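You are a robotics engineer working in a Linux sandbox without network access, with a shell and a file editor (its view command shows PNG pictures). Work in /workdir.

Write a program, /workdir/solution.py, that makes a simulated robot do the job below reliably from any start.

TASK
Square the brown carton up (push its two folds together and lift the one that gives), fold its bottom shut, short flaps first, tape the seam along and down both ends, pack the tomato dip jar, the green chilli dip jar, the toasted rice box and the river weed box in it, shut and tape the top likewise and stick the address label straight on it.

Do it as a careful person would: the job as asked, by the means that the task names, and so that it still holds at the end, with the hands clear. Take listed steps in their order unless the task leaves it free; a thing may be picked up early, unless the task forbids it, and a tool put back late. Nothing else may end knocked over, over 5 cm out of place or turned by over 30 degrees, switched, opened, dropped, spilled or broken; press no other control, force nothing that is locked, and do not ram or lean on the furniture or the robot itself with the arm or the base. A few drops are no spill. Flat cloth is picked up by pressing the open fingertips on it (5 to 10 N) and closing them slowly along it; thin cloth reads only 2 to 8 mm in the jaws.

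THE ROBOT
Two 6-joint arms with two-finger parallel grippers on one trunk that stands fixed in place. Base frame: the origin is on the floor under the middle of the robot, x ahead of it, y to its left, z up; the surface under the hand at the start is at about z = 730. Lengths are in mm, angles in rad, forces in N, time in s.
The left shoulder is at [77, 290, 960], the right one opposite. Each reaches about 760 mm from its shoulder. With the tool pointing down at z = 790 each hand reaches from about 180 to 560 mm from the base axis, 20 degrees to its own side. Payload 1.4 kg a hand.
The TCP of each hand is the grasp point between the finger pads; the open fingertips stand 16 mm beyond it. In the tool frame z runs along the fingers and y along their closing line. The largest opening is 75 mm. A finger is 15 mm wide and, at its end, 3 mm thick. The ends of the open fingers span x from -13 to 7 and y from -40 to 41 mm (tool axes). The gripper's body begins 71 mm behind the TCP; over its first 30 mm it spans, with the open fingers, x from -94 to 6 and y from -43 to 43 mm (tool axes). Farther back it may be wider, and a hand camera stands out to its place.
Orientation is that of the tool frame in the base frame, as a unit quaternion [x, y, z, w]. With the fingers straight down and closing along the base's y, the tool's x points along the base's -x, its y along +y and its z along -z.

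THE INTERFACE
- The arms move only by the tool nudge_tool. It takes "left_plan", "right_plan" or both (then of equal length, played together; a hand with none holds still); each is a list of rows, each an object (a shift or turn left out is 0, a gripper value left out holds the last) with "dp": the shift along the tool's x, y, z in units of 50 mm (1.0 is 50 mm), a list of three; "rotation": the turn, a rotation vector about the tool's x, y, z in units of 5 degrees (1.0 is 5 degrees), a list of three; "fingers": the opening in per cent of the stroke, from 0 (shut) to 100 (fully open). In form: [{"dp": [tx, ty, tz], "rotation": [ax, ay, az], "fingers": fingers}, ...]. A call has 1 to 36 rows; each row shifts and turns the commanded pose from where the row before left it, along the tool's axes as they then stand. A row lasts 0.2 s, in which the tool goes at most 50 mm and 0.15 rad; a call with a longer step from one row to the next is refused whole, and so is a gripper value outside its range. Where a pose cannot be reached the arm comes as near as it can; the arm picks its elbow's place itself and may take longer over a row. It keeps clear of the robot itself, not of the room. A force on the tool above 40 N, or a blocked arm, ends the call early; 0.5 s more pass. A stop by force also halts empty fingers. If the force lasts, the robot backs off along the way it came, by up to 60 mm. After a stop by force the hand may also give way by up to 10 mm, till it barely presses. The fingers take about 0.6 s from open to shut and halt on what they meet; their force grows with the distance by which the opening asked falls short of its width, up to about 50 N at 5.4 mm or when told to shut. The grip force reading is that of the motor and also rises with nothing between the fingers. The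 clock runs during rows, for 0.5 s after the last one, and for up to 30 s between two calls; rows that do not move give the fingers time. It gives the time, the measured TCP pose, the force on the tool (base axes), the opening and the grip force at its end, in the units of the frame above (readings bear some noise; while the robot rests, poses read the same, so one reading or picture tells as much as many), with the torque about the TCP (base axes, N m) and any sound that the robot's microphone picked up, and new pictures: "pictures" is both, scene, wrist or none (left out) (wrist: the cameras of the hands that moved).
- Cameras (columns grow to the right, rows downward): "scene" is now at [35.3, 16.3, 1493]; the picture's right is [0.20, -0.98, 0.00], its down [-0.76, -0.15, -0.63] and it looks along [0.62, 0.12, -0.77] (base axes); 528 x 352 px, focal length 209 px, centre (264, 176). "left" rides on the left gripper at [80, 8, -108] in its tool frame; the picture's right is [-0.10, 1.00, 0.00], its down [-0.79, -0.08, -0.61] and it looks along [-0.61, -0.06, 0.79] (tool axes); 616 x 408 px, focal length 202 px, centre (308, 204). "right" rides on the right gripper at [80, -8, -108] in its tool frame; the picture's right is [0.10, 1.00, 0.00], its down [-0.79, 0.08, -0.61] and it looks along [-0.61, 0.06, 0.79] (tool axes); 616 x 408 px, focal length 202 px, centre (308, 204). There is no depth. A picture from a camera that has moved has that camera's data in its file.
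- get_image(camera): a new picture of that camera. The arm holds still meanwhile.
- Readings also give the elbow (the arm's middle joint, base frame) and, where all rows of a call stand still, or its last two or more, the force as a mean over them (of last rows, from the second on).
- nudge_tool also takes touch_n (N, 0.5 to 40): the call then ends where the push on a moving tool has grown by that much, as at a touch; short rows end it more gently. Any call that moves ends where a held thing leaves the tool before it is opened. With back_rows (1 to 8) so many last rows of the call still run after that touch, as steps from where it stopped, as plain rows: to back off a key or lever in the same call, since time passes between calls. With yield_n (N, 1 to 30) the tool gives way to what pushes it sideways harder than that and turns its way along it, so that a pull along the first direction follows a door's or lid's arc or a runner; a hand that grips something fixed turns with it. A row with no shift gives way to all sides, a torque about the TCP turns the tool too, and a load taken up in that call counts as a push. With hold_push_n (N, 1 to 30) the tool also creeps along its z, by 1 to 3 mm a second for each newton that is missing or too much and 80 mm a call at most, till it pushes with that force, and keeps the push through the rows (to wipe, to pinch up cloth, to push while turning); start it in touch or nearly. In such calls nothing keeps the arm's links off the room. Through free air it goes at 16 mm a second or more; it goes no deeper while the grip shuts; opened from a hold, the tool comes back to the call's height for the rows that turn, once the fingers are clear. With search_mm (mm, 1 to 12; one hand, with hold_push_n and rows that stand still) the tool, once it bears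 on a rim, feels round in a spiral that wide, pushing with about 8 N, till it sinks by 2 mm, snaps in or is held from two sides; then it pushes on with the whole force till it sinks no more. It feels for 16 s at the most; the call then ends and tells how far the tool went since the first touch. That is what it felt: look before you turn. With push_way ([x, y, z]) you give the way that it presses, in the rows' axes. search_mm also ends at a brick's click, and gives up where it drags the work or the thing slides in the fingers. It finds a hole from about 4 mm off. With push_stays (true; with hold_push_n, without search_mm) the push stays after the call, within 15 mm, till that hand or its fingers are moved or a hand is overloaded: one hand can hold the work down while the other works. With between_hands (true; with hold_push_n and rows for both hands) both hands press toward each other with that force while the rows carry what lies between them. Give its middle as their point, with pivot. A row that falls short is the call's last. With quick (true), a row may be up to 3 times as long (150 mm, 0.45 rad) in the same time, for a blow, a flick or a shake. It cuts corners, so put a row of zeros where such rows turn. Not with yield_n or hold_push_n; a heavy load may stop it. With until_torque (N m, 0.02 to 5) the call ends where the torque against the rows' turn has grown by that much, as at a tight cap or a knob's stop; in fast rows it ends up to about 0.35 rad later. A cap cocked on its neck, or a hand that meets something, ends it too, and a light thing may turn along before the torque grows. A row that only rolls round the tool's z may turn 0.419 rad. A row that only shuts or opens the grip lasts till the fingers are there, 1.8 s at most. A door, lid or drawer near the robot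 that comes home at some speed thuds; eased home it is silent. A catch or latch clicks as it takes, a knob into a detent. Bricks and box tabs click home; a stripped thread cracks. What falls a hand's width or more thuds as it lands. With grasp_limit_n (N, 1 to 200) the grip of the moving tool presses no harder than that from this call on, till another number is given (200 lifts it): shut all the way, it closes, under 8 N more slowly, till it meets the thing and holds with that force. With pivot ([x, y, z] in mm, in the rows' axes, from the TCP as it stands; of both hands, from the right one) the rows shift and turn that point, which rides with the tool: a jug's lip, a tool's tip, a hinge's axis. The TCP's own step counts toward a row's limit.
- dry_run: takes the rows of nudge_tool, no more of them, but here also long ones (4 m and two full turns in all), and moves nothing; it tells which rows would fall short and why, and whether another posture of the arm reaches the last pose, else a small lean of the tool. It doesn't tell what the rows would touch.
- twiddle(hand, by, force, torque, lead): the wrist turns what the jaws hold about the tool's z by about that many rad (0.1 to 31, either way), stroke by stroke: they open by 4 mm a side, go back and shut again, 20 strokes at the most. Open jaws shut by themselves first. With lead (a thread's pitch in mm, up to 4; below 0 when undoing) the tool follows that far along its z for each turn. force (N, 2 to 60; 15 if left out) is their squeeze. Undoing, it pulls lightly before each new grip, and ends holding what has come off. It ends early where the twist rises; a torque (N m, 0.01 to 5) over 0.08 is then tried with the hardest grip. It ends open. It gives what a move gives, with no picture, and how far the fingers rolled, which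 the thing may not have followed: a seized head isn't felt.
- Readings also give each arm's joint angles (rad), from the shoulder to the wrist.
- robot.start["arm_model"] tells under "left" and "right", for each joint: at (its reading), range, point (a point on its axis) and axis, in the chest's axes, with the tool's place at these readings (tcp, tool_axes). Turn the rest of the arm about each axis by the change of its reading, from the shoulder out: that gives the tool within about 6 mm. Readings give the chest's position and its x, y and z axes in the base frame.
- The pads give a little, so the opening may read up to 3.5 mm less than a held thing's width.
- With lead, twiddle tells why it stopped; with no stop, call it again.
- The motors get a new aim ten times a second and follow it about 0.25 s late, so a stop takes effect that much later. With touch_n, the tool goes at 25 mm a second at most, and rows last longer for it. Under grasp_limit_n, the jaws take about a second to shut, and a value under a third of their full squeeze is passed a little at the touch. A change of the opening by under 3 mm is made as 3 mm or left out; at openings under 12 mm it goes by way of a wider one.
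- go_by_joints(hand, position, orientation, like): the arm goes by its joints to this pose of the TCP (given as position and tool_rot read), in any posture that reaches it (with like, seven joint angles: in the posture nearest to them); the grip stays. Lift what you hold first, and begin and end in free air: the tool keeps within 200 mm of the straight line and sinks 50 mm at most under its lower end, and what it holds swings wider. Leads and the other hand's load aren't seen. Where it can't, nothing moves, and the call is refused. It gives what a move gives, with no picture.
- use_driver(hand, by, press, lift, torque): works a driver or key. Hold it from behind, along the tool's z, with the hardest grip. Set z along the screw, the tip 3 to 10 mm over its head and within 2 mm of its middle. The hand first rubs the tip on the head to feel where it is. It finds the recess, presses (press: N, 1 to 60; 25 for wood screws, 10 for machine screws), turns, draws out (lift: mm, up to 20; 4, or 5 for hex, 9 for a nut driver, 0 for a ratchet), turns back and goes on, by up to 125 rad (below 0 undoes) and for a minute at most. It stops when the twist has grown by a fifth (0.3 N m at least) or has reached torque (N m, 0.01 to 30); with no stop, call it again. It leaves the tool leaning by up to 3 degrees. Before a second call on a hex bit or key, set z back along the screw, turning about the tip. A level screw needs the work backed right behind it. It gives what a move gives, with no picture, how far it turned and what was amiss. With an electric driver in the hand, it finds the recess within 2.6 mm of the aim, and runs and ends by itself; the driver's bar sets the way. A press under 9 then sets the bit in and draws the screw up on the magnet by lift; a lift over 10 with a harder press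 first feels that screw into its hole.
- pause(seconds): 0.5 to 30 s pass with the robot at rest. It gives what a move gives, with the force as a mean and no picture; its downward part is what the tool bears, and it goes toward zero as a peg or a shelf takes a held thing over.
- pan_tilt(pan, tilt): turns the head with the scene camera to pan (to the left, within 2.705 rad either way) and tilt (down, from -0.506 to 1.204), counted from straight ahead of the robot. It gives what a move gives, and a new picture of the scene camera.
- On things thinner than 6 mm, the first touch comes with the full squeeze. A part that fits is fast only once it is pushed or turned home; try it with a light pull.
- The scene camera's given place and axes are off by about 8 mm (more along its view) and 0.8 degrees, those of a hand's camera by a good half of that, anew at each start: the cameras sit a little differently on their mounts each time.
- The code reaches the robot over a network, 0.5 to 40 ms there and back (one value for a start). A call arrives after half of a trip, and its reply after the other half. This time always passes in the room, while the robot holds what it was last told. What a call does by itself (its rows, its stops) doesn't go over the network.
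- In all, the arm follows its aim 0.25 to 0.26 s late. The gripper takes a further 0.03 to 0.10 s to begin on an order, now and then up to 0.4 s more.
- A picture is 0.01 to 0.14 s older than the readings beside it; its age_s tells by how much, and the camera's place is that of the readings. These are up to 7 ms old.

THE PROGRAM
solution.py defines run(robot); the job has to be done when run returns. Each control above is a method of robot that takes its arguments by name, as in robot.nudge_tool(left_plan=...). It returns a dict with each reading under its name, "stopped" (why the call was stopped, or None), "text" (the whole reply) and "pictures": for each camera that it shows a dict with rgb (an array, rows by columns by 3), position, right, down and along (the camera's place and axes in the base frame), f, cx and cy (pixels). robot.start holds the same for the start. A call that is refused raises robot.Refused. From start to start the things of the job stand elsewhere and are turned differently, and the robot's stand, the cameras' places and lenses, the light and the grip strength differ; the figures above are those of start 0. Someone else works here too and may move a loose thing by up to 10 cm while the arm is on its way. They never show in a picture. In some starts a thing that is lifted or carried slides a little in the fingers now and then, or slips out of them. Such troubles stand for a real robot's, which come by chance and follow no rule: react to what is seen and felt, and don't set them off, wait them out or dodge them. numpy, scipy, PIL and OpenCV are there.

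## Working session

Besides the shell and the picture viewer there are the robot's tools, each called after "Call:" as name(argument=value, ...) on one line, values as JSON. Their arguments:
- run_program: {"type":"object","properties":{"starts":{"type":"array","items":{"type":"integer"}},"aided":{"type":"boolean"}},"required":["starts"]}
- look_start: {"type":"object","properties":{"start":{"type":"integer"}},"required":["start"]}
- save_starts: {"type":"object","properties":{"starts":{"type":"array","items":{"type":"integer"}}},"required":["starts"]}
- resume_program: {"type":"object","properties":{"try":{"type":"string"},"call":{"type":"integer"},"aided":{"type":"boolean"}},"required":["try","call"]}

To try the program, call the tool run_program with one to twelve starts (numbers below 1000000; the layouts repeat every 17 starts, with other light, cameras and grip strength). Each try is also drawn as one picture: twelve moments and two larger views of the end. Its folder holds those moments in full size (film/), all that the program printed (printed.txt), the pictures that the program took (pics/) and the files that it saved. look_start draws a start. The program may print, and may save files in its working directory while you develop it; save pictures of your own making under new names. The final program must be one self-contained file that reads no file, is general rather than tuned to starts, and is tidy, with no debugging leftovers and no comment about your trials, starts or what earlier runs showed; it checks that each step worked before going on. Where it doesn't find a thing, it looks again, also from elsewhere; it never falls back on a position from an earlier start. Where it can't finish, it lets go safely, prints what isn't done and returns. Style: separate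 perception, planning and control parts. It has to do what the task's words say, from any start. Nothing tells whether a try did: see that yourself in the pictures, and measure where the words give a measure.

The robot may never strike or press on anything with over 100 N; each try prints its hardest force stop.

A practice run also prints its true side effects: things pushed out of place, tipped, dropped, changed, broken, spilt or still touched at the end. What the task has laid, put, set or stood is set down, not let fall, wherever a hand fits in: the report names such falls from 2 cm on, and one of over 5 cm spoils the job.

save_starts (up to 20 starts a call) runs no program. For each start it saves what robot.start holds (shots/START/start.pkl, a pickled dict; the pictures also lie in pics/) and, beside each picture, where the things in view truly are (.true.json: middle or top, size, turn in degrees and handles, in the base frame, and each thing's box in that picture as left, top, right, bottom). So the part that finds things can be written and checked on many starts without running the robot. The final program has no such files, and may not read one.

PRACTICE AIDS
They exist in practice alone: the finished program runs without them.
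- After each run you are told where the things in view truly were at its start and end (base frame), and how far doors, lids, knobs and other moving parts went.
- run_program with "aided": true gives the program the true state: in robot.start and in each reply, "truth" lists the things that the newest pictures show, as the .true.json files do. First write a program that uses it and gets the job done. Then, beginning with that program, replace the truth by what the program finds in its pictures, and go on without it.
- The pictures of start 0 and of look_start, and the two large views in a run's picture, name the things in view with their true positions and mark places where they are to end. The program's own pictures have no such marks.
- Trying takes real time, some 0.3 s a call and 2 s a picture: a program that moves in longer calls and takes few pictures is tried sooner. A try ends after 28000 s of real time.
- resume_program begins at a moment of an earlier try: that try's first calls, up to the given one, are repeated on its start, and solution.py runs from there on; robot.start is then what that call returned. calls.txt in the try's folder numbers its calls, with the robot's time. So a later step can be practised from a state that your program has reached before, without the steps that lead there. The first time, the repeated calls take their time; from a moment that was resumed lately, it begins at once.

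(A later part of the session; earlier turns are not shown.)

```bash
cd /workdir && sed -n 1,470p src/35_plans.py
```

```text
class Touch:
    """A fingertip on a point of a thing. The point is in the thing's frame, the tool's R in the room's."""

    def __init__(self, point, R, tip):
        self.point, self.R, self.tip = point, R, tip

    def pose(self, frame, shift=0):
        return tip_pose(frame(self.point) + shift, self.R, self.tip)


class Hold:
    """A grip on a thing: the tool's pose in the thing's frame, and the opening and the length of the way in."""

    def __init__(self, arm, pose, opening, way_in):
        self.arm, self.pose, self.opening, self.way_in = arm, pose, opening, way_in

    def hover(self, frame):
        return (frame * self.pose).backed(self.way_in)

    def settled(self, part):
        """The grip after the thing has turned some part of the way to lie flush between the pads."""
        closing = self.pose.R[:, 1]
        turn = cross(closing, unit(closing * (1, 1, 0)))
        return Pose(self.pose.p, exp_rot(part * turn) @ self.pose.R)


class Folds:
    """Both hands at the lying carton's left (-1) and right (1) fold. Places are along and above its flat frame."""
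    HOOK = 22.0

    def __init__(self, frame, arms, pitches, height):
        self.frame, self.heights = frame, {-1: None, 1: height}
        self.arms, self.pitches = dict(zip((-1, 1), arms)), dict(zip((-1, 1), pitches))

    @staticmethod
    def hook(shear):
        """Where one finger lies on the half open carton while the other one is behind its upper right fold."""
        return vec(-21, 7) + Carton.WIDTH * vec(cos(shear), sin(shear))

    def leg(self, side, place, push=None):
        leg = Planner.fold_tool(self.frame, side, self.pitches[side], *place, self.heights[side])
        leg.push = None if push is None else self.frame.R @ push
        return leg

    def legs(self, left, right, left_push=None, right_push=None):
        return {self.arms[-1]: self.leg(-1, left, left_push), self.arms[1]: self.leg(1, right, right_push)}

    def tips(self):
        return np.array([self.frame.local(arm.pose(self.leg(side, (0, 0)).at))[::2] for side, arm in self.arms.items()])


def aims(arm, point, pitches, swings=range(-45, 46, 15), rolls=range(-120, 121, 20)):
    """Orientations of a tool near a point, counted from the plane that the arm works in."""
    pitch, swing, roll = grid(pitches, swings, rolls)
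    return down(heading(point - arm.model.chain.base), pitch) @ rx(swing) @ rz(roll)


def slipperiness(R, way):
    """A cost for pushing along a way with so much lean that the fingers' smooth edges touch, and not their pads."""
    x, _, z = np.moveaxis(apply(np.swapaxes(R, -1, -2), way), -1, 0)
    return 4 * np.maximum(0, -0.05 - x) + 6 * np.maximum(0, x - z + 0.3)


def slide(start, goal, part, haste=1.0):
    """Poses part of the way along the table from a start to goals. Haste lets the shift outrun the turn."""
    turn = wrap(heading(goal.R[..., 0]) - heading(start.R[:, 0]))
    return Pose(start.p + (goal.p - start.p) * np.minimum(1, part * haste)[..., None], rz(part * turn) @ start.R)


class Planner:
    """Chooses places for things, and ways for the hands that are within reach and free."""
    PARKS = {"left": Pose((230, 430, 1000), down(20, 20)), "right": Pose((130, -560, 1000), down(-70, 20))}

    def __init__(self, world, left, right):
        self.world, self.left, self.right = world, left, right

    def other(self, arm):
        return self.left if arm is self.right else self.right

    def space(self, arm, opening=None, put=(), touch=(), skip=(), other="as it is", **options):
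        """An arm's room, with some things put elsewhere, some to be touched and some left out."""
        things = {**self.world.things, **{thing.name: thing for thing in put}}
        left_out = [*skip, *[thing.name for thing in touch]]
        return Space(arm.model, arm.opening if opening is None else opening,
                     [solid for name, thing in things.items() if name not in left_out for solid in thing.solids()],
                     [solid for thing in touch for solid in thing.solids()],
                     self.other(arm).balls() if isinstance(other, str) else other, arm.held, **options)

    def retreat(self, arm):
        """The pose to which a hand best draws back from whatever it may be touching."""
        back, up = grid((0, 40, 80), (0, 40, 80, 140))
        ends, space = arm.goal.backed(back[:, None]).moved(up[:, None] * Z), self.space(arm)
        q, margin = arm.model.inverse(Pose.stack([arm.goal.moved(part * (ends.p - arm.goal.p)) for part in (0.2, 0.5, 1)], 1))
        return ends[np.argmax(np.minimum(space.clearance(q), 25).sum(1) - (back + up) / 50 - 1000 * (margin.min(1) < 0))]

    def carrying_ways(self, arm, goal):
        """Rows of postures by which a hand may take what it holds to a pose.

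        Those come first that keep it low, level and over the table the most, where a fall would do no harm."""
        (low, high), up = sorted((arm.goal, goal), key=lambda pose: pose.p[2]), arm.holds[1].pose.R[2]
        tilt = unit(cross(low.R @ up, high.R @ up) + 1e-9) * np.arccos(np.clip(up @ low.R.T @ high.R @ up, -1, 1))
        turn = log_rot(exp_rot(-tilt) @ high.R @ low.R.T)
        random, n = np.random.default_rng(0), 2500
        parts = np.sort(random.uniform(-0.5, 1.5, (n, 2, 4)).clip(0, 1), 1)
        via = low.p + parts[..., [0, 0, 1]] * (high.p - low.p)
        via[..., :2] += random.normal(size=(n, 2, 2)) * random.choice((0, 0, 50, 120), (n, 2, 1))
        via[..., 2] += random.choice((0, 0, 0, 30, 60, 100), (n, 2))
        via[::3, 1, :2] = via[::3, 0, :2]
        knots = np.hstack([np.tile([*low.p, 0, 0], (n, 1, 1)), np.dstack([via, parts[..., 2:]]), np.tile([*high.p, 1, 1], (n, 1, 1))])
        steps = np.column_stack([np.interp(np.arange(16) / 5, range(4), row) for row in np.eye(4)]) @ knots
        turns = turn - 2 * np.pi * unit(turn + 1e-9) * (norm(turn) > 1.2) * (random.random((n, 1, 1)) < 0.3)
        poses = Pose(steps[..., :3], exp_rot(steps[..., 4:] * tilt) @ exp_rot(steps[..., 3:4] * turns) @ low.R)
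        harm = 1 + (poses.p[..., 2] - low.p[2]) / 40 + 6 * np.arccos((poses.R @ up)[..., 2].clip(-1, 1))
        harm += np.clip(50 - self.world.table.inset(poses.p), 0, 80) / 10
        length, angle = poses[:, :-1].gap(poses[:, 1:])
        q, margin = arm.model.inverse(poses)
        order = np.argsort(((length + 60 * angle) * (harm[:, :-1] + harm[:, 1:])).sum(1))
        fit = (margin.min(1) >= min(0.05, margin[0, 0], margin[0, -1])) & (np.abs(np.diff(q, axis=1)).max((1, 2)) < 0.9)
        return q[order[fit[order]], ::-1 if low is goal else 1]

    def lookouts(self, arm, point, count, distances, room, side=None):
        """Postures from which a hand's camera sees a point, if need be from one side, as unlike each other as can be."""
        random, n = np.random.default_rng(0), 1500 + 400 * count
        slant = np.column_stack([random.uniform(-1.3, 0.4, n), random.uniform(-1.3, 1.3, n), np.ones(n)])
        slant = slant if side is None else side + Z + random.uniform(-0.8, 0.8, (n, 1)) * cross(side, Z)
        eye = point + unit(slant) * random.uniform(*distances, (n, 1))
        R = axes(point - eye, vec(1, 0.01, 0.02)) @ rz(random.uniform(0, 360, n)) @ rx(-random.uniform(10, 28, n))
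        R = R if side is None else R @ ry(random.uniform(-30, 30, n))
        demand = Demand(self.space(arm), [Pose(eye, R) * arm.model.mount().inverse()], room, 0.15)
        merits = demand.merits()
        q = demand.q[merits >= (1 if merits.max() >= 1 else 0.4), 0]
        if not len(q):
            return []
        weights = vec(1.5, 1.5, 1.5, 1, 1, 0.6)
        picks = [np.argmin(norm((q - (arm.q_goal if count == 1 else q.mean(0))) * weights))]
        while len(picks) < count:
            picks.append(np.argmax(norm((q[:, None] - q[picks]) * weights).min(1)))
        return list(q[picks])

    def press(self, arm, point, frames, space):
        """A shut fingertip that presses down on a point of a thing, in each of the thing's frames."""
        R = aims(arm, frames[0](point), range(0, 81, 10))
        touch = Touch(point, R, foremost(R, -Z))
        poses = [touch.pose(frames[0], 30 * Z)] + [touch.pose(frame) for frame in frames]
        cost = 0.8 * (1 + R[:, 2, 2]) + slipperiness(R, -Z)
        return [(Touch(point, R[row], touch.tip[row]), score) for row, score in ranked([Demand(space, poses, 10)], cost)]

    # ---------------------------------------------------------------- places for the carton

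    def work_place(self):
        """Where the carton stands for the work: x runs along it to the right, y away from the robot.

        It leaves room for the carton as it is turned over, and for the tape gun at its right wall."""
        x, y, yaw = grid(range(420, 541, 5), range(-200, -69, 5), (-47, -50, -53, -56))
        places = on_table(x, y, yaw)[:, None]
        foot = places(np.column_stack(grid((-108, 0, 108), (-78, 78), (20,))))
        sweep = places(np.column_stack(grid((-118, 0, 118), (-90, 40, 125), (20,))))
        gun = places(np.column_stack(grid((180, 210, 240, 270), (-30, 30), (110,))))
        fixed = self.world.solids("table", "carton", *[good.name for good in GOODS])
        cost = np.hypot(1.5 * (x - 487), y + 130) + np.abs(yaw + 50) * 4
        cost += 4 * np.maximum(0, 15 - self.world.table.inset(foot).min(1))
        cost += 2 * np.maximum(0, 20 - distance(fixed, sweep).min(1)) + np.maximum(0, 20 - distance(fixed, gun)).sum(1)
        return places[np.argmin(cost), 0]

    @staticmethod
    def place_of(carton):
        return on_table(*carton.pose.p[:2], heading(carton.pose.R[:, 0]))

    def work_room(self, place):
        """The room that goods have to leave free for the standing carton, and for taking up the gun."""
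        return [block((-128, 128), (-100, 150), (0, 200)).placed(place),
                block((-230, 130), (-150, 130), (0, 200)).placed(self.world["tape gun"].pose), *self.far_room(place)]

    @staticmethod
    def far_room(place):
        """The room in which goods would be out of reach behind the standing carton."""
        return [block((545, 900), (-700, -10), (TABLE, TABLE + 200)), block((-128, 128), (90, 170), (0, 200)).placed(place)]

    @staticmethod
    def flat_frame(carton_pose):
        """The frame on the table under the flat carton's middle."""
        return on_table(*carton_pose(75 * X)[:2], heading(carton_pose.R[:, 0]))

    FOLD_HEIGHTS, FOLD_LEANS = {-1: 3.0, 1: 9.6}, {-1: 30, 1: 24}
    FOLD_WAYS = {-1: ((-192, 30), (-192, 3), (-180, 3), (-205, 25), (-280, 100)),
                 1: ((192, 30), (192, 9), (165, 105), (-5, 165), (-115, 105))}

    @staticmethod
    def fold_tool(frame, side, pitch, x, z, height=None):
        """A waypoint with a fingertip's corner before the left (-1) or the right (1) fold.

        The hand leans, and is so far open that the corner is at that height while the other finger is on the table."""
        R = rx(pitch) @ rz(-6 * side) @ ry(side * Planner.FOLD_LEANS[side]) @ axes(-Z, -Y)
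        opening = np.max((height or Planner.FOLD_HEIGHTS[side]) / np.abs(R[..., 2, 1])) - 6
        opening *= opening > 3
        corner = vec(6.5, side * (opening / 2 + 3), 16)
        return Go(frame * tip_pose(vec(x, -10, z), R, corner), opening, at=corner)

    def squaring_room(self):
        """The room that the carton and the hands need while it is squared, in the flat frame."""
        legs = [self.fold_tool(Pose(), side, pitch, *place)
                for side, way in self.FOLD_WAYS.items() for place in way for pitch in (0, 8)]
        balls = np.vstack([Cloud(hand_balls(leg.opening) + (0, 0, 0, 10)).placed(leg.to).balls for leg in legs])
        return [block((-188, 188), (-131, 131), (0, 200)), block((-250, 0), (-131, 131), (60, 200)),
                Cloud(balls[balls[:, 2] - balls[:, 3] < 80])]

    @staticmethod
    def swept_room(start, goal, haste):
        """The room that the flat carton sweeps on its way."""
        return [block((-188, 188), (-131, 131), (0, 200)).placed(slide(start, goal, np.array(part), haste))
                for part in np.linspace(0.1, 1, 10)]

    def fold_demands(self, frames, pitches, skip):
        return [Demand(self.space(arm, 8 + 8 * side, touch=[World.TOP], skip=skip, other=None, free_balls=FINGER_BALLS),
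                       [self.fold_tool(frames, side, pitch, *place).to for place in self.FOLD_WAYS[side]], 10, 0.15)
                for arm, side, pitch in zip((self.left, self.right), (-1, 1), pitches)]

    @staticmethod
    def flap_room(frame):
        """How much farther from the robot the carton lies than a hand needs to get at its near flaps."""
        return frame.p[..., 0] - 414 - (heading(frame.R[..., 0]) + 90)

    def fold_pitches(self, frame):
        """How far each hand pitches forward to square the carton where it lies, or None if it cannot."""
        pitch_left, pitch_right = grid((0, 8, 16), (0, 8, 16))
        demands = self.fold_demands(frame, (pitch_left, pitch_right), ["carton"])
        if self.flap_room(frame) > 0 and self.world.table.inset(frame(vec((-200, -30, 0), (200, -30, 0)))).min() > 0:
            for row, score in ranked(demands, (pitch_left + pitch_right) / 100):
                if score > 0.25:
                    return pitch_left[row], pitch_right[row]
        return None

    def squaring_place(self):
        """The flat frame at which to square the carton, and the haste of the way there."""
        carton, goods = self.world["carton"], self.world.goods()
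        start = self.flat_frame(carton.pose)
        x, y, yaw, haste, pitch = grid(range(380, 541, 15), range(-280, -59, 15), range(-111, -68, 7), (1, 3), (0, 8))
        goals = on_table(x, y, yaw)
        outline = start.local(carton.pose(carton.outline()))
        fixed = self.world.solids("table", "carton", *[good.name for good in goods])
        rooms = self.squaring_room()
        room, gaps = np.full(len(x), 50.0), [good.gap(rooms, goals.inverse() * good.pose) for good in goods]
        for part in np.linspace(0.125, 1, 8):
            frames = slide(start, goals, part, haste)
            room = np.minimum(room, distance(fixed, frames[:, None](outline)).min(1) - min(15, 100 * part - 15))
            gaps = [np.minimum(gap, good.gap(rooms[:1], frames.inverse() * good.pose)) for gap, good in zip(gaps, goods)]
        inset = self.world.table.inset(goals[:, None](vec((-200, -50, 0), (200, -50, 0)))).min(1)
        length, angle = start.gap(goals)
        cost = length / 600 + angle / 4 + pitch / 60 + np.abs(yaw + 90) / 200 + haste / 100
        cost += np.maximum(0, -room) / 10 + np.maximum(0, 20 - inset) / 25
        cost += sum(0.3 * (gap < 0) + np.clip(8 - gap, 0, 8) / 80 for gap in gaps)
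        demands = self.fold_demands(goals, (pitch, 0 * pitch), ["carton", *[good.name for good in goods]])
        for demand in demands:
            demand.room = 18
        row = choose("square the carton", demands, np.where(self.flap_room(goals) > 8, cost, np.inf))
        return goals[row], haste[row]

    def carton_drag(self, start, goal):
        """A fingertip of each hand on the flat carton, to drag it from one flat frame to another."""
        frames = [slide(start, goal, np.array(part)) for part in (0, 0.5, 1)]
        carton, best = self.world["carton"], []
        points = np.column_stack(grid(range(-140, 141, 35), (-80, -40, 0, 40, 80), (8,)))
        places = np.array([frame(points) for frame in frames])
        points, places = (array[..., self.world.table.inset(places).min(0) > 20, :] for array in (points, places))
        first, second = (index.astype(int) for index in grid(range(len(points)), range(len(points))))
        reach = [norm((places - arm.model.chain.base)[..., :2]).max(0) for arm in (self.left, self.right)]
        cost = np.abs(norm(points[first] - points[second]) - 190) + 0.5 * norm(points[first] + points[second])
        cost += 0.5 * np.maximum(0, reach[0][first] - 480) + 0.5 * np.maximum(0, reach[1][second] - 480)
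        cost += np.maximum(0, 140 - (places[:, first, 1] - places[:, second, 1]).min(0))
        for i in np.argsort(cost)[:6]:
            room = {"touch": [World.TOP], "skip": [carton.name], "free_balls": FINGER_BALLS}
            for right, merit in self.press(self.right, points[second[i]], frames, self.space(self.right, 0, other=None, **room)):
                balls = self.right.balls([right.pose(frame) for frame in frames[:1] + frames], 0)
                for left, score in self.press(self.left, points[first[i]], frames, self.space(self.left, 0, other=balls, **room)):
                    best.append((min(merit, score) - cost[i] / 300, {self.left: left, self.right: right}))
        return best_of(best, "drag the carton")[0]

    # ---------------------------------------------------------------- holding the carton by a flap

    @staticmethod
    def flap_grips(along, slant, flip, depth=53.0):
        """Tool poses in a flap's frame, with the fingers astride it and pointing at its hinge but for a slant."""
        return Pose(np.stack(np.broadcast_arrays(along, depth, 0.0), -1), rz(slant) @ axes(-Y, X) @ rz(flip))

    @staticmethod
    def upending(carton, end, goal, part):
        """The carton on its way from lying to standing with an end up.

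        Its lowest edge is carried to its place and set down while the carton hangs in balance; then it rolls over that edge."""
        sign, carried = Carton.ENDS[end], min(1, part / 0.6)
        upper = np.sign(carton.pose.R[2, 2])
        edge = vec(0, sign * (TABLE - goal.p[2]), -upper * Carton.HALF[2])
        turn = wrap(heading(goal.R[:, 0]) - heading(carton.pose.R[:, 0]))
        R = rz(turn * carried) @ carton.pose.R @ rx(90 * sign * upper * part)
        point = carton.pose(edge) + (goal(edge) - carton.pose(edge)) * carried + 15 * sin(180 * carried) * Z
        return Pose(point, R) * Pose(-edge)

    def stopovers(self, place):
        """Free places for the standing carton round the work place, the nearest first."""
        x, y, yaw = grid((-80, -40, -20, 0, 40), (-60, -25, 0, 25, 60), (-70, 0, 25, 50))
        places = Pose(place.p + np.column_stack([x, y, 0 * x]), rz(yaw) @ place.R)
        foot = places[:, None](np.column_stack(grid((-108, -54, 0, 54, 108), (-78, 0, 78), (20,))))
        leaning = places[:, None](np.column_stack(grid((-108, -54, 0, 54, 108), (-115, -78, 0, 78), (50,))))
        room = np.minimum(distance(self.world.solids("table", "carton"), np.hstack([foot, leaning])).min(1) - 10,
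                          self.world.table.inset(foot).min(1) - 2)
        beyond = distance(self.world.solids("table", "carton"), places[:, None](np.column_stack(grid(range(-108, 109, 27), (105, 130), (20,)))))
        order = np.argsort(np.hypot(x, y) + np.abs(yaw) + 2 * np.clip(10 - beyond.min(1), 0, 30))
        return [places[i] for i in order if room[i] > 0]

    def upend(self, carton, end, place):
        """The way to take the lying carton by its upper long flap and stand it with that end up.

        It is the wall, the hold in the flap's frame, the flap's bend at the start, and the goal; or None."""
        options = []
        wall = max(("front", "back"), key=lambda name: carton.flap(name, end, 0).p[2])
        along, slant, flip, bend = grid(range(-45, 46, 15), range(-70, 71, 10), (0, 180), (-12, -20, -28, -35))
        bend, grips = np.minimum(bend, carton.flaps[wall, end]), self.flap_grips(along, slant, flip)
        entry = Pose((carton.flap(wall, end) * grips).p, (carton.flap(wall, end, bend) * grips).R)
        for arm in (self.left, self.right):
            demand = Demand(self.space(arm, 70, put=[carton], other=None), [entry.backed(back) for back in (55, 25, 0)], 8, 0.15)
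            cost = -bend / 150 + np.abs(along) / 300 + np.abs(slant) / 500
            found = [(row, score) for row, score in ranked([demand], cost, 500) if score + cost[row] > 0.25]
            rows, merit = np.array([row for row, _ in found], int), np.array([score for _, score in found])
            for k, stop in enumerate(self.stopovers(place) * bool(found)):
                goal = carton.standing(stop, end)
                way = [carton.at(self.upending(carton, end, goal, part)).flap(wall, end, bend[rows] * max(0, 1 - 3 * part))
                       * grips[rows] for part in (0, 0.15, 0.3, 0.6, 0.8)]
                final = carton.at(goal).flap(wall, end, 0) * grips[rows]
                demand = Demand(self.space(arm, 26, skip=[carton.name], other=None), way + [final, final.backed(60)], 12, 0.15)
                options += [(score - 0.3 * (k > 0) - k / 200, wall, Hold(arm, grips[rows[i]], 70, 55), bend[rows[i]], goal)
                            for i, score in ranked([demand], -merit)]
        return best_of(options, "stand the carton up") if options else None

    def upending_place(self, end, place):
        """The nearest free pose for the lying carton from which it can be stood up."""
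        carton, others = self.world["carton"], self.world.solids("table", "carton")
        dx, dy, turn = grid((20,), (-110, -70, 0, 50), (-15, 0, 15))
        goals = Pose(carton.pose.p + np.column_stack([dx, dy, 0 * dx]), rz(turn) @ carton.pose.R)
        balls = carton.balls(carton.pose)
        gap = (distance(others, goals[:, None](balls[:, :3])) - balls[:, 3]).min(1)
        for i in np.argsort(np.abs(dy) + 4 * np.abs(turn) + 20 * np.maximum(0, 8 - gap)):
            if (dy[i] or turn[i]) and self.upend(carton.at(goals[i]), end, place):
                return goals[i]
        raise Trouble("no way was found to stand the carton up")

    PINCH, PINCH_AT = 5.0, vec(0, -21, -38)
    TIPPING = ((0, 0, 0), (20, 5, 0), (39, 10, 0), (50, 0, 10), (50, 25, 0), (58, 55, 0), (66, 80, 0), (78, 95, 0), (90, 100, -3))

    def tipping(self, carton):
        """The poses through which the upturned carton goes from standing to lying on its far wall.

        It turns between two fingertips: first by its weight, as it is lifted, and then on its far edge, as it is lowered.
        A step is its angle, the fingertips' way from the robot, and its height over the table."""
        angle, away, height = vec(*self.TIPPING).T
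        R, place = carton.pose.R @ rx(-angle), self.place_of(carton)
        depth = apply(R, self.PINCH_AT - (0, 123.5, Carton.HALF[2]))[:, 2]
        axis = carton.pose(self.PINCH_AT) * (1, 1, 0) + np.outer(away, place.R[:, 1]) + np.outer(TABLE + depth + height, Z)
        return Pose(axis, R) * Pose(-self.PINCH_AT)

    def pinch(self, at, frames):
        """A fingertip of each hand on an end wall of the carton, which goes through some poses."""
        carton, touches, half = self.world["carton"], {}, len(frames.p) // 2
        for arm, side in ((self.right, 1), (self.left, -1)):
            point, way = at + side * Carton.HALF[0] * X, -side * carton.pose.R[:, 0]
            R = aims(arm, carton.pose(point), range(0, 81, 8), range(-48, 49, 8), range(-120, 121, 10))
            R = R[apply(np.swapaxes(R, 1, 2), way)[:, 0] > 0.08]
            touch = Touch(point, R, foremost(R, way))
            demands = [Demand(self.space(arm, 0, touch=[carton.at(frames[i])], other=None),
                              [touch.pose(frames[i], back * side * frames[i].R[:, 0]) for back in (0, 35 * (i <= 0))], 8, 0.2)
                       for i in (0, half // 2, half, 3 * half // 2, -1)]
            leading = [arm.model.leading(touch.pose(frames[i]), self.PINCH * way, touch.tip) for i in (0, half, -1)]
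            demands.append(Demand(Space(arm.model, 0, []), leading, 5, 0.08))
            row = choose("pinch the carton", demands, leading[0].gap(touch.pose(frames[0]))[0] / 200 + slipperiness(R, way))
            touches[arm] = Touch(point, R[row], touch.tip[row])
        return touches

    def shift(self, end, goal):
        """The wall and the hold by which to carry the carton by a flap of an end to a goal."""
        carton, options = self.world["carton"], []
        along, slant, flip = grid((-30, 0, 30), range(-70, 71, 10), (0, 180))
        grips = self.flap_grips(along, slant, flip)
        for wall in Carton.HINGE:
            way = [carton.at(carton.pose.towards(goal, part)).flap(wall, end) * grips for part in (0, 0.5, 1)]
            for arm in (self.left, self.right) * bool(abs(carton.flaps[wall, end]) < 25):
                demands = [Demand(self.space(arm, 40, other=None), [way[0].backed(55), way[0]], 8),
                           Demand(self.space(arm, 40, skip=[carton.name], other=None),
                                  [pose.moved(20 * Z) for pose in way] + [way[-1].backed(55)])]
                options += [(score - 0.1 * (wall in ("left", "right")), wall, Hold(arm, grips[row], 40, 55))
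                            for row, score in ranked(demands, np.abs(along) / 200 + np.abs(slant) / 500)]
        return best_of(options, "carry the carton")

    # ---------------------------------------------------------------- the goods

    @staticmethod
    def good_grips(good):
        """Tool poses in a good's frame, and what each costs."""
        height = 2 * good.shape[0].half[2]
        if isinstance(good, Jar):
            yaw, pitch, along, lean = grid(range(0, 360, 15), (-30, -20, -10, 0, 15, 30, 45, 55, 62), (0,), (0,))
        else:
            yaw, pitch, along, lean = grid((90, 270), (-30, -20, -10, 0, 15, 30, 40, 48, 55), (-24, -12, 0, 12, 24),
                                           (-24, -12, 0, 12, 24))
        place = np.stack([0 * yaw, along, height - 4 + 0 * yaw], -1)
        return Pose(place, ry(lean) @ down(yaw, pitch)), np.abs(pitch) / 150 + np.abs(along) / 120 + np.abs(lean) / 30

    @staticmethod
    def openings(good):
        """The openings with which a hand may come at a good, each with its cost."""
        return (75, 0), (2 * good.shape[0].half[0] + 14, 0.1)

    def pick_demand(self, good, arm, poses, opening):
        space = self.space(arm, opening, touch=[World.TOP], skip=[good.name], other=None)
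        return Demand(space, [poses.backed(70), poses.backed(35), poses, poses.moved(30 * Z)], 10, 0.2)

    def picks(self, good, arm, count):
        """The best few holds of a hand on a good, each with its score."""
        grips, cost = self.good_grips(good)
        poses, found = good.pose * grips, []
        for opening, penalty in self.openings(good):
            lowest = poses.p[:, 2] + 16 * poses.R[:, 2, 2] - opening / 2 * np.abs(poses.R[:, 2, 1]) - TABLE
            found += [(Hold(arm, grips[row], opening, 70), score) for row, score in
                      ranked([self.pick_demand(good, arm, poses, opening)], np.where(lowest > 3, cost + penalty, np.inf), count)]
        return sorted(found, key=lambda pair: -pair[1])[:count]

    def free_spots(self, good, rooms, better_not):
        """Poses on the table for a good, clear of all else and of some rooms, and what each costs."""
        table = self.world.table
        x, y, turn = grid(np.arange(34 - table.half[0], 120, 15), np.arange(table.half[1] - 34, -table.half[1], -15),
                          range(-90, 91, 30))
        spots = Pose(table.pose(np.column_stack([x, y, 0 * x])), rz(turn) @ good.pose.R)
        gap = np.minimum(good.gap(self.world.solids("table", good.name), spots) - 8, good.gap(rooms, spots) - 4)
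        keep = (gap > 0) & (table.inset(spots[:, None](good.shape[0].vertices())).min(1) > 8)
        spots, gap = spots[keep], gap[keep]
        cost = norm(spots.p - good.pose.p) / 800 + np.maximum(0, 15 - gap) / 60 + np.abs(turn[keep]) / 900
        return spots, cost + 0.8 * (good.gap(better_not, spots) < 4)

    def move_away(self, good, rooms, better_not=()):
        """A hold on a good and a pose for it outside some rooms, or None if no hand can take it there."""
        return self.carry(good, *self.free_spots(good, rooms, better_not))

    def carry(self, good, spots, costs):
        """The best hold on a good and the best of some poses to take it to, or None."""
        best = []
        for arm in (self.left, self.right):
            for hold, merit in self.picks(good, arm, 5):
                poses = spots * hold.settled(0.5)
                space = self.space(arm, min(hold.opening, 64), touch=[World.TOP], skip=[good.name], other=None)
                demand = Demand(space, [poses.moved(30 * Z), poses, poses.backed(60)], 12, 0.3)
                best += [(score + merit, hold, spots[row]) for row, score in ranked([demand], costs)]
        return max(best, key=lambda option: option[0])[1:] if best else None

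    def pulls(self, packet):
        """Ways to drag a box nearer that is too far away to be gripped: a score, a hand, its touch, and the goal."""
        dx, dy = grid(range(-120, 121, 20), range(-120, 121, 20))
        shifts, solids, options = np.column_stack([dx, dy, 0 * dx]), self.world.solids("table", packet.name), []
        gap = np.min([packet.gap(solids, packet.pose.moved(part * shifts)) - 12 * part for part in (0.25, 0.5, 0.75, 1)], 0)
        shifts = shifts[(gap > min(0, packet.gap(solids)) - 3) & (np.hypot(dx, dy) > 30)
                        & (self.world.table.inset(packet.pose.p + shifts) > 50)]
        for arm in (self.left, self.right):
            reach = norm((packet.pose.p + shifts - arm.model.chain.base)[:, :2])
            nearer = np.nonzero(reach < norm((packet.pose.p - arm.model.chain.base)[:2]) - 25)[0]
            for i in nearer[np.argsort(reach[nearer])[:4]]:
                point = packet.pose.local(packet.pose.p - 6 * unit(shifts[i])) + 2 * packet.shape[0].half[2] * Z
                goal, space = packet.pose.moved(shifts[i]), self.space(arm, 0, touch=[packet], other=None)
                options += [(score - reach[i] / 100, arm, touch, goal)
                            for touch, score in self.press(arm, point, [packet.pose, goal], space)]
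        return options
```

```bash
cd /workdir && grep -n "def gap\|def balls\|def moved\|def standing" -A7 src/10_geometry.py | head -80; cat lib.py | sed -n 1,200p | grep -n "def " ; cat /tmp/fz/a.txt; grep -n "keep_in_place\|bring_to_place\|clear_work_place\|self.place" src/*.py | cut -c1-150
```

```text
138:    def moved(self, shift):
139-        return Pose(self.p + shift, self.R)
140-
141-    def backed(self, distance):
142-        """Drawn back along its own z."""
143-        return self.moved(-distance * self.R[..., 2])
144-
145-    def turned(self, R, centre):
--
153:    def gap(self, other):
154-        """Distance in mm and angle in radians to another pose."""
155-        cosine = ((self.R * other.R).sum((-1, -2)) - 1) / 2
156-        return norm(other.p - self.p), np.arccos(np.clip(cosine, -1, 1))
157-
158-
159-def twist(before, after):
160-    """The shift and the turn, in base axes, from one pose to another."""
--
353:    def balls(self, spacing=30):
354-        """Balls (x, y, z, radius) that stand in for the solid while it is carried."""
355-        radius = min(self.half.min(), spacing / 2)
356-        points = np.column_stack(grid(*[np.linspace(radius - h, h - radius, 1 + int(np.ceil(
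357-            2 * (h - radius) / spacing))) for h in self.half]))
358-        if self.cylinder:
359-            points[:, :2] *= np.minimum(1, (self.half[0] - radius) / (norm(points[:, :2]) + 1e-6))[:, None]
360-        return np.column_stack([self.pose(points), np.full(len(points), radius)])
--
418:    def balls(self, frame):
419-        """Balls that stand in for the thing, in the frame of the hand that carries it."""
420-        return np.vstack([solid.placed(frame.inverse()).balls(24) for solid in self.solids()])
421-
422:    def gap(self, solids, poses=None):
423-        """How far the thing is from some solids, or would be at each of some poses."""
424-        balls = np.vstack([solid.balls(36) for solid in self.shape])
425-        poses = self.pose if poses is None else poses[:, None]
426-        return (distance(solids, poses(balls[:, :3])) - balls[:, 3]).min(-1) - 5
427-
428-
429-class Gripped(Thing):
--
560:    def standing(self, place, end):
561-        """Its pose on a place with that end up: the bottom while all is open, or the top once the bottom is shut."""
562-        height = self.HINGE["front"] + self.FLAP + 0.5 if end == "bottom" else self.HALF[1]
563-        return place * Pose(height * Z, rx(90 * self.ENDS[end]))
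564-
565-    def seam(self, end):
566-        """The frame on the middle of the shut upper end: x runs along the seam to the left, z up."""
567-        return Pose(self.pose((0, self.ENDS[end] * self.HALF[1], 0)), axes(Z, -self.pose.R[:, 0]))
4:def views(run):
12:def job(run,mark):
18:def rect(v,F,xr,yr,z=0,sc=3,g=20):
31:def draw(f,i=0,sc=2,pad=15):
38:def sheet(ims,cols,w,h,out='/workdir/pics/a.png'):
43:def world(s):
45:def planner(s):
49:def topmap(w,extra=(),title='',k=.3,pts=()):
50:    def px(p): return np.stack([(380-p[...,1])*k,(860-p[...,0])*k],-1).astype(np.int32)
52:    def poly(P,col,t=1): cv2.polylines(im,[cv2.convexHull(px(P))],True,col,t,cv2.LINE_AA)
63:def fk(s,mark='fail'):
3 L3 50s OK MOVED tape gun [-71.5  31.2   0. ]
4 L4 52s OK
src/20_perception.py:307:            self.place(view)
src/35_plans.py:357:        R, place = carton.pose.R @ rx(-angle), self.place_of(carton)
src/37_taping.py:88:        gap = gun.gap([*self.world.solids("table", gun.name), self.work_room(self.place_of(self.world["carton"]))[0]], goals)
src/60_job.py:13:        self.place = self.pitches = self.gun_home = self.slope = None
src/60_job.py:47:        self.place = self.plan.work_place()
src/60_job.py:71:    def clear_work_place(self):
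src/60_job.py:72:        rooms = self.plan.work_room(self.place)
src/60_job.py:120:        work_room, far_room = self.plan.work_room(self.place), self.plan.far_room(self.place)
src/60_job.py:233:                self.clear_work_place()
src/60_job.py:234:                return self.bring_to_place(end)
src/60_job.py:238:                self.clear(self.plan.work_room(self.place)[:1], self.plan.work_room(self.place))
src/60_job.py:239:                if self.plan.upend(self.carton, end, self.place):
src/60_job.py:242:                    self.slide_carton(0 * X, self.plan.upending_place(end, self.place))
src/60_job.py:251:            chosen = self.plan.upend(carton, end, self.place)
src/60_job.py:304:    def bring_to_place(self, end, slack=(14, 0.1)):
src/60_job.py:306:        goal = self.carton.standing(self.place, end)
src/60_job.py:310:            self.clear_work_place()
src/60_job.py:317:    def keep_in_place(self, end, turn=0.2):
src/60_job.py:319:        self.bring_to_place(end, (14, min(turn, 0.1)) if self.attempt else (28, turn))
src/62_closing.py:9:        self.keep_in_place(end)
src/63_taping.py:31:        self.keep_in_place(end, 0.065)
src/64_packing.py:6:        self.keep_in_place("top")
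src/64_packing.py:14:            elif not (self.carry(good, self.plan.staging) or self.get_at(good, self.plan.work_room(self.place))):
src/65_label.py:10:            self.keep_in_place("top")
src/70_run.py:54:        if self.place is not None:
```

```bash
cd /workdir && cat lib.py | sed -n 1,120p; cat fuzz.py
```

```text
import glob,pickle,sys,time,json,warnings
warnings.filterwarnings('ignore')
exec(''.join(open(f).read() for f in sorted(glob.glob('/workdir/src/*.py')))+open('/workdir/devh.py').read())
def views(run):
    out=[]
    f=open(glob.glob(f'/workdir/runs/{run}*/views.pkl')[0],'rb'); ds=[]
    while f.peek(1):
        d=pickle.load(f); ds+=d if isinstance(d,list) else [d]
    for d in ds:
        v=object.__new__(View); v.screens=[]; vars(v).update(unplain(d)); v.cache={}; out.append(v)
    return out
def job(run,mark):
    """a Job in the state of a run's mark, without a robot"""
    global RESUME
    RESUME=(glob.glob(f'/workdir/runs/{run}*')[0].split('/')[-1],mark)
    class R: start=None
    return DevJob(R())
def rect(v,F,xr,yr,z=0,sc=3,g=20):
    """picture of view v on plane z of frame F; x right, y up"""
    xs=np.arange(xr[0],xr[1],1/sc); ys=np.arange(yr[1],yr[0],-1/sc)
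    P=np.stack([*np.meshgrid(xs,ys),np.full((len(ys),len(xs)),z)],-1)
    uv=(v.project(F(P))[0]-.5).astype(np.float32)
    im=cv2.remap(np.ascontiguousarray(v.rgb[...,::-1]),uv[...,0],uv[...,1],cv2.INTER_CUBIC)
    if not g: return im
    ov=im.copy()
    for x in range(int(np.ceil(xr[0]/g))*g,int(xr[1]),g):
        u=int((x-xr[0])*sc); cv2.line(ov,(u,0),(u,im.shape[0]),(0,255,255),1); cv2.putText(im,str(x),(u+1,10),0,.35,(255,0,0))
    for y in range(int(np.ceil(yr[0]/g))*g,int(yr[1]),g):
        u=int((yr[1]-y)*sc); cv2.line(ov,(0,u),(im.shape[1],u),(0,255,255),1); cv2.putText(im,str(y),(0,u-1),0,.35,(255,0,0))
    return cv2.addWeighted(ov,.25,im,.75,0)
def draw(f,i=0,sc=2,pad=15):
    s=f.sightings[i]; im=cv2.resize(s.view.rgb[...,::-1],None,fx=sc,fy=sc,interpolation=cv2.INTER_CUBIC)
    for p,g,fo,t in zip(s.pixels,s.good,s.found,s.pixels+s.shifts[:,None]*s.normals):
        cv2.circle(im,tuple(((p*sc-.5)*4).astype(int).tolist()),4,(0,255,255) if g else (0,0,255) if fo else (255,0,0),-1,cv2.LINE_AA,2)
    if not len(s.pixels): return im
    lo=np.maximum(s.pixels.min(0)-pad,0)*sc; hi=(s.pixels.max(0)+pad)*sc
    return im[int(lo[1]):int(hi[1]),int(lo[0]):int(hi[0])]
def sheet(ims,cols,w,h,out='/workdir/pics/a.png'):
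    o=[]
    for im in ims:
        k=min(w/im.shape[1],h/im.shape[0]); im=cv2.resize(np.ascontiguousarray(im),None,fx=k,fy=k,interpolation=cv2.INTER_AREA if k<1 else cv2.INTER_CUBIC)[:h,:w]; c=np.zeros((h,w,3),np.uint8); c[:im.shape[0],:im.shape[1]]=im; o.append(c)
    o+=[o[0]*0]*(-len(o)%cols); cv2.imwrite(out,np.vstack([np.hstack(o[i:i+cols]) for i in range(0,len(o),cols)]))
def world(s):
    w=World(); vars(w).update(unplain(pickle.load(open('/workdir/worlds.pkl','rb'))[s])); return w
def planner(s):
    st=pickle.load(open(f'/workdir/shots/{s}/start.pkl','rb')); L,R=Arm('left',st),Arm('right',st); ARMS.update(left=L,right=R)
    for a in (L,R): a.q_goal=a.model.inverse(Planner.PARKS[a.name])[0]
    return LabellingPlanner(world(s),L,R)
def topmap(w,extra=(),title='',k=.3,pts=()):
    def px(p): return np.stack([(380-p[...,1])*k,(860-p[...,0])*k],-1).astype(np.int32)
    im=np.full((int(760*k),int(1060*k),3),255,np.uint8)
    def poly(P,col,t=1): cv2.polylines(im,[cv2.convexHull(px(P))],True,col,t,cv2.LINE_AA)
    cv2.fillConvexPoly(im,cv2.convexHull(px(w.table.pose(np.c_[Solid.CORNERS[:,:2]*w.table.half,np.zeros(8)]))),(215,240,215))
    f,sp=w.table.leaflet; cv2.line(im,*[tuple(px(f((0,y,0))).tolist()) for y in(-sp/2,sp/2)],(0,0,0),2)
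    for so in extra: poly(so.vertices(),(230,170,170))
    for n,t in w.things.items():
        if n in('table','surroundings'): continue
        col=(0,0,255) if 'tomato' in n else (0,160,0) if 'chilli' in n else (0,190,220) if 'rice' in n else (160,160,0) if 'weed' in n else (30,90,160) if n=='carton' else (100,100,100)
        for so in t.solids(): poly(so.vertices(),col,2 if t.name in [g.name for g in GOODS] else 1)
    for p in pts: cv2.circle(im,tuple(px(p).tolist()),1,(255,0,255),-1)
    for y in(300,-300): cv2.circle(im,tuple(px(vec(110,y)).tolist()),4,(0,0,0),-1)
    cv2.putText(im,str(title),(5,18),0,.6,(0,0,0),2); cv2.rectangle(im,(0,0),(im.shape[1]-1,im.shape[0]-1),(0,0,0)); return im
def fk(s,mark='fail'):
    """planner in the state of a fake run's mark"""
    P=planner(s); vars(P.world).update(unplain(pickle.load(open(f'/tmp/fk/snaps{s}.pkl','rb'))[mark]['world'])); return P
"""fuzz.py first last [p]: the kinematic stand-in with random worlds, calibrations, drifts and moves; logs in /tmp/fz"""
import pickle,os,numpy as np,sys,io,contextlib,time,glob
a0,a1=int(sys.argv[1]),int(sys.argv[2]); HARD=float(sys.argv[3]) if len(sys.argv)>3 else 1
D=f'/tmp/fz/w{os.getpid()}'; os.makedirs(D,exist_ok=True)
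txt=''.join(open(f).read() for f in sorted(glob.glob('/workdir/src/*.py')))+open('/workdir/devh.py').read(); open(D+'/s.py','w').write(txt); os.chdir(D)
src=compile(txt,D+'/s.py','exec')
if not os.path.exists('/tmp/fz/pool.pkl'):
    cals,worlds=[],list(pickle.load(open('/workdir/worlds.pkl','rb')).items())
    for r in sorted(glob.glob('/workdir/runs/1[12][0-9]_start*/snaps.pkl')):
        s=pickle.load(open(r,'rb')).get('survey')
        if s and r>'/workdir/runs/119': cals.append(s['cal'])
        if s and r>'/workdir/runs/123': worlds.append((int(r.split('start')[1].split('/')[0])%17,s['world']))
    pickle.dump((cals,worlds),open('/tmp/fz/pool.pkl','wb'))
cals,worlds=pickle.load(open('/tmp/fz/pool.pkl','rb'))
fake=open('/workdir/fake.py').read(); Fsrc=fake[fake.index('    class F:'):fake.index('    def find(')]
def one(seed):
    rnd=np.random.default_rng(seed); S,W=worlds[seed%len(worlds)]; cal=cals[rnd.integers(len(cals))]
    g={}; exec(src,g); Pose,Rot,rz,log=g['Pose'],g['Rotation'],g['rz'],g['log']; g['START']=S
    ns=dict(g=g,S=S,Pose=Pose,Rot=Rot,pickle=pickle,np=np,sys=sys); exec('if 1:\n'+Fsrc,ns); F=ns['F']
    st=dict(noise=np.zeros(4),moves=int(rnd.random()<.5*HARD),low=[])
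    def shifted(t,d): return t.at(Pose(t.pose.p+d[:3],rz(d[3])@t.pose.R))
    def find(self,thing,*a,**k):
        w=self.world; C=isinstance(thing,g['Carton'])
        if C:
            n=rnd.normal(size=4)*(2,2,1.5,.6); thing=shifted(thing,n-st['noise']*(1,1,st.get('z')==round(thing.pose.p[2],3),1)); st['noise']=n; st['z']=round(thing.pose.p[2],3)
            if not a or rnd.random()<.3:
                if rnd.random()<.3 and not any(x.busy for x in g['ARMS'].values()): thing=shifted(thing,HARD*rnd.normal(size=4)*(5,5,0,1.5))
        elif thing.name!='address label' and not w['carton'].contains(thing): thing=shifted(thing,rnd.normal(size=4)*(2,2,0,2))
        if st['moves'] and thing.name!='address label' and a and rnd.random()<.06 and not any(x.busy for x in g['ARMS'].values()) and (C or not w['carton'].contains(thing)) and sys._getframe(3).f_code.co_name=='approach':
            for _ in range(30):
                d=rnd.normal(size=2); t=shifted(thing,np.r_[d/np.linalg.norm(d)*rnd.uniform(30,100),0,0]); b=t.balls(Pose())
                if (g['distance'](w.solids('table',t.name),b[:,:3])-b[:,3]).min()>3 and w.table.inset(b[:,:3]).min()>(-30 if C else 5):
                    log('MOVED',t.name,t.pose.p-thing.pose.p); thing=t; st['moves']-=1; break
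        return w.put(thing)
    def survey(j):
        vars(j.world).update(g['unplain'](W))
        for h,a in j.rig.arms.items(): a.model.calibration=cal[h].copy(); a.q_goal=a.model.true_joints(a.q_command)
        j.park(j.left,j.right); j.place=j.plan.work_place()
    play=g['Rig'].play
    def checked(self,steps,o):
        for a,rows in steps.items():
            q=np.array([r[0] for r in rows]); m=a.model.inverse(a.model.forward(q))[1]
            if m.min()<0.0 and np.ptp(q,axis=0).max()>.01:
                names=[f.name for f in __import__('traceback').extract_stack()]; names=[n for n in names[names.index('logged')+1:] if n not in('play','checked','move','move_all','bear')] if 'logged' in names else ['?']
                log('TIGHT',a.name,round(m.min(),2),*names); st['low'].append(f'{a.name[0]}:{"/".join(names[-2:])}:{m.min():.2f}')
        return play(self,steps,o)
    g['Rig'].play=checked
    E=g['Eyes']; E.find=find; E.check_grip=lambda *a:True; E.taped_share=lambda *a:1; E.fit=lambda self,v,t,*a:type('F',(),dict(thing=t)); g['Job'].survey=survey; E.refresh=lambda *a:0; E.find_among=lambda self,G:self.world.put(G[0]); g['TRIES']=4; g['FAKE']=True
    o=io.StringIO(); t=time.time()
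    with contextlib.redirect_stdout(o): g['run'](F())
    L=open('log.txt').read().split('\n'); os.replace('log.txt',f'/tmp/fz/log{seed}.txt'); os.replace('snaps.pkl',f'/tmp/fz/snaps{seed}.pkl')
    low={}
    for x in st['low']: k,v=x.rsplit(':',1); low[k]=min(low.get(k,0),float(v))
    print(seed,f'L{S} {time.time()-t:.0f}s','OK' if any('undone []' in l for l in L) else 'FAIL',*[l[l.index('MOVED'):][:40] for l in L if 'MOVED' in l],*dict.fromkeys(l[l.index('!!'):].replace('Trouble','')[:170] for l in L if '!!' in l),*[f'{k}{v}' for k,v in low.items() if v<-.02],flush=True)
for s in range(a0,a1): one(s)
```

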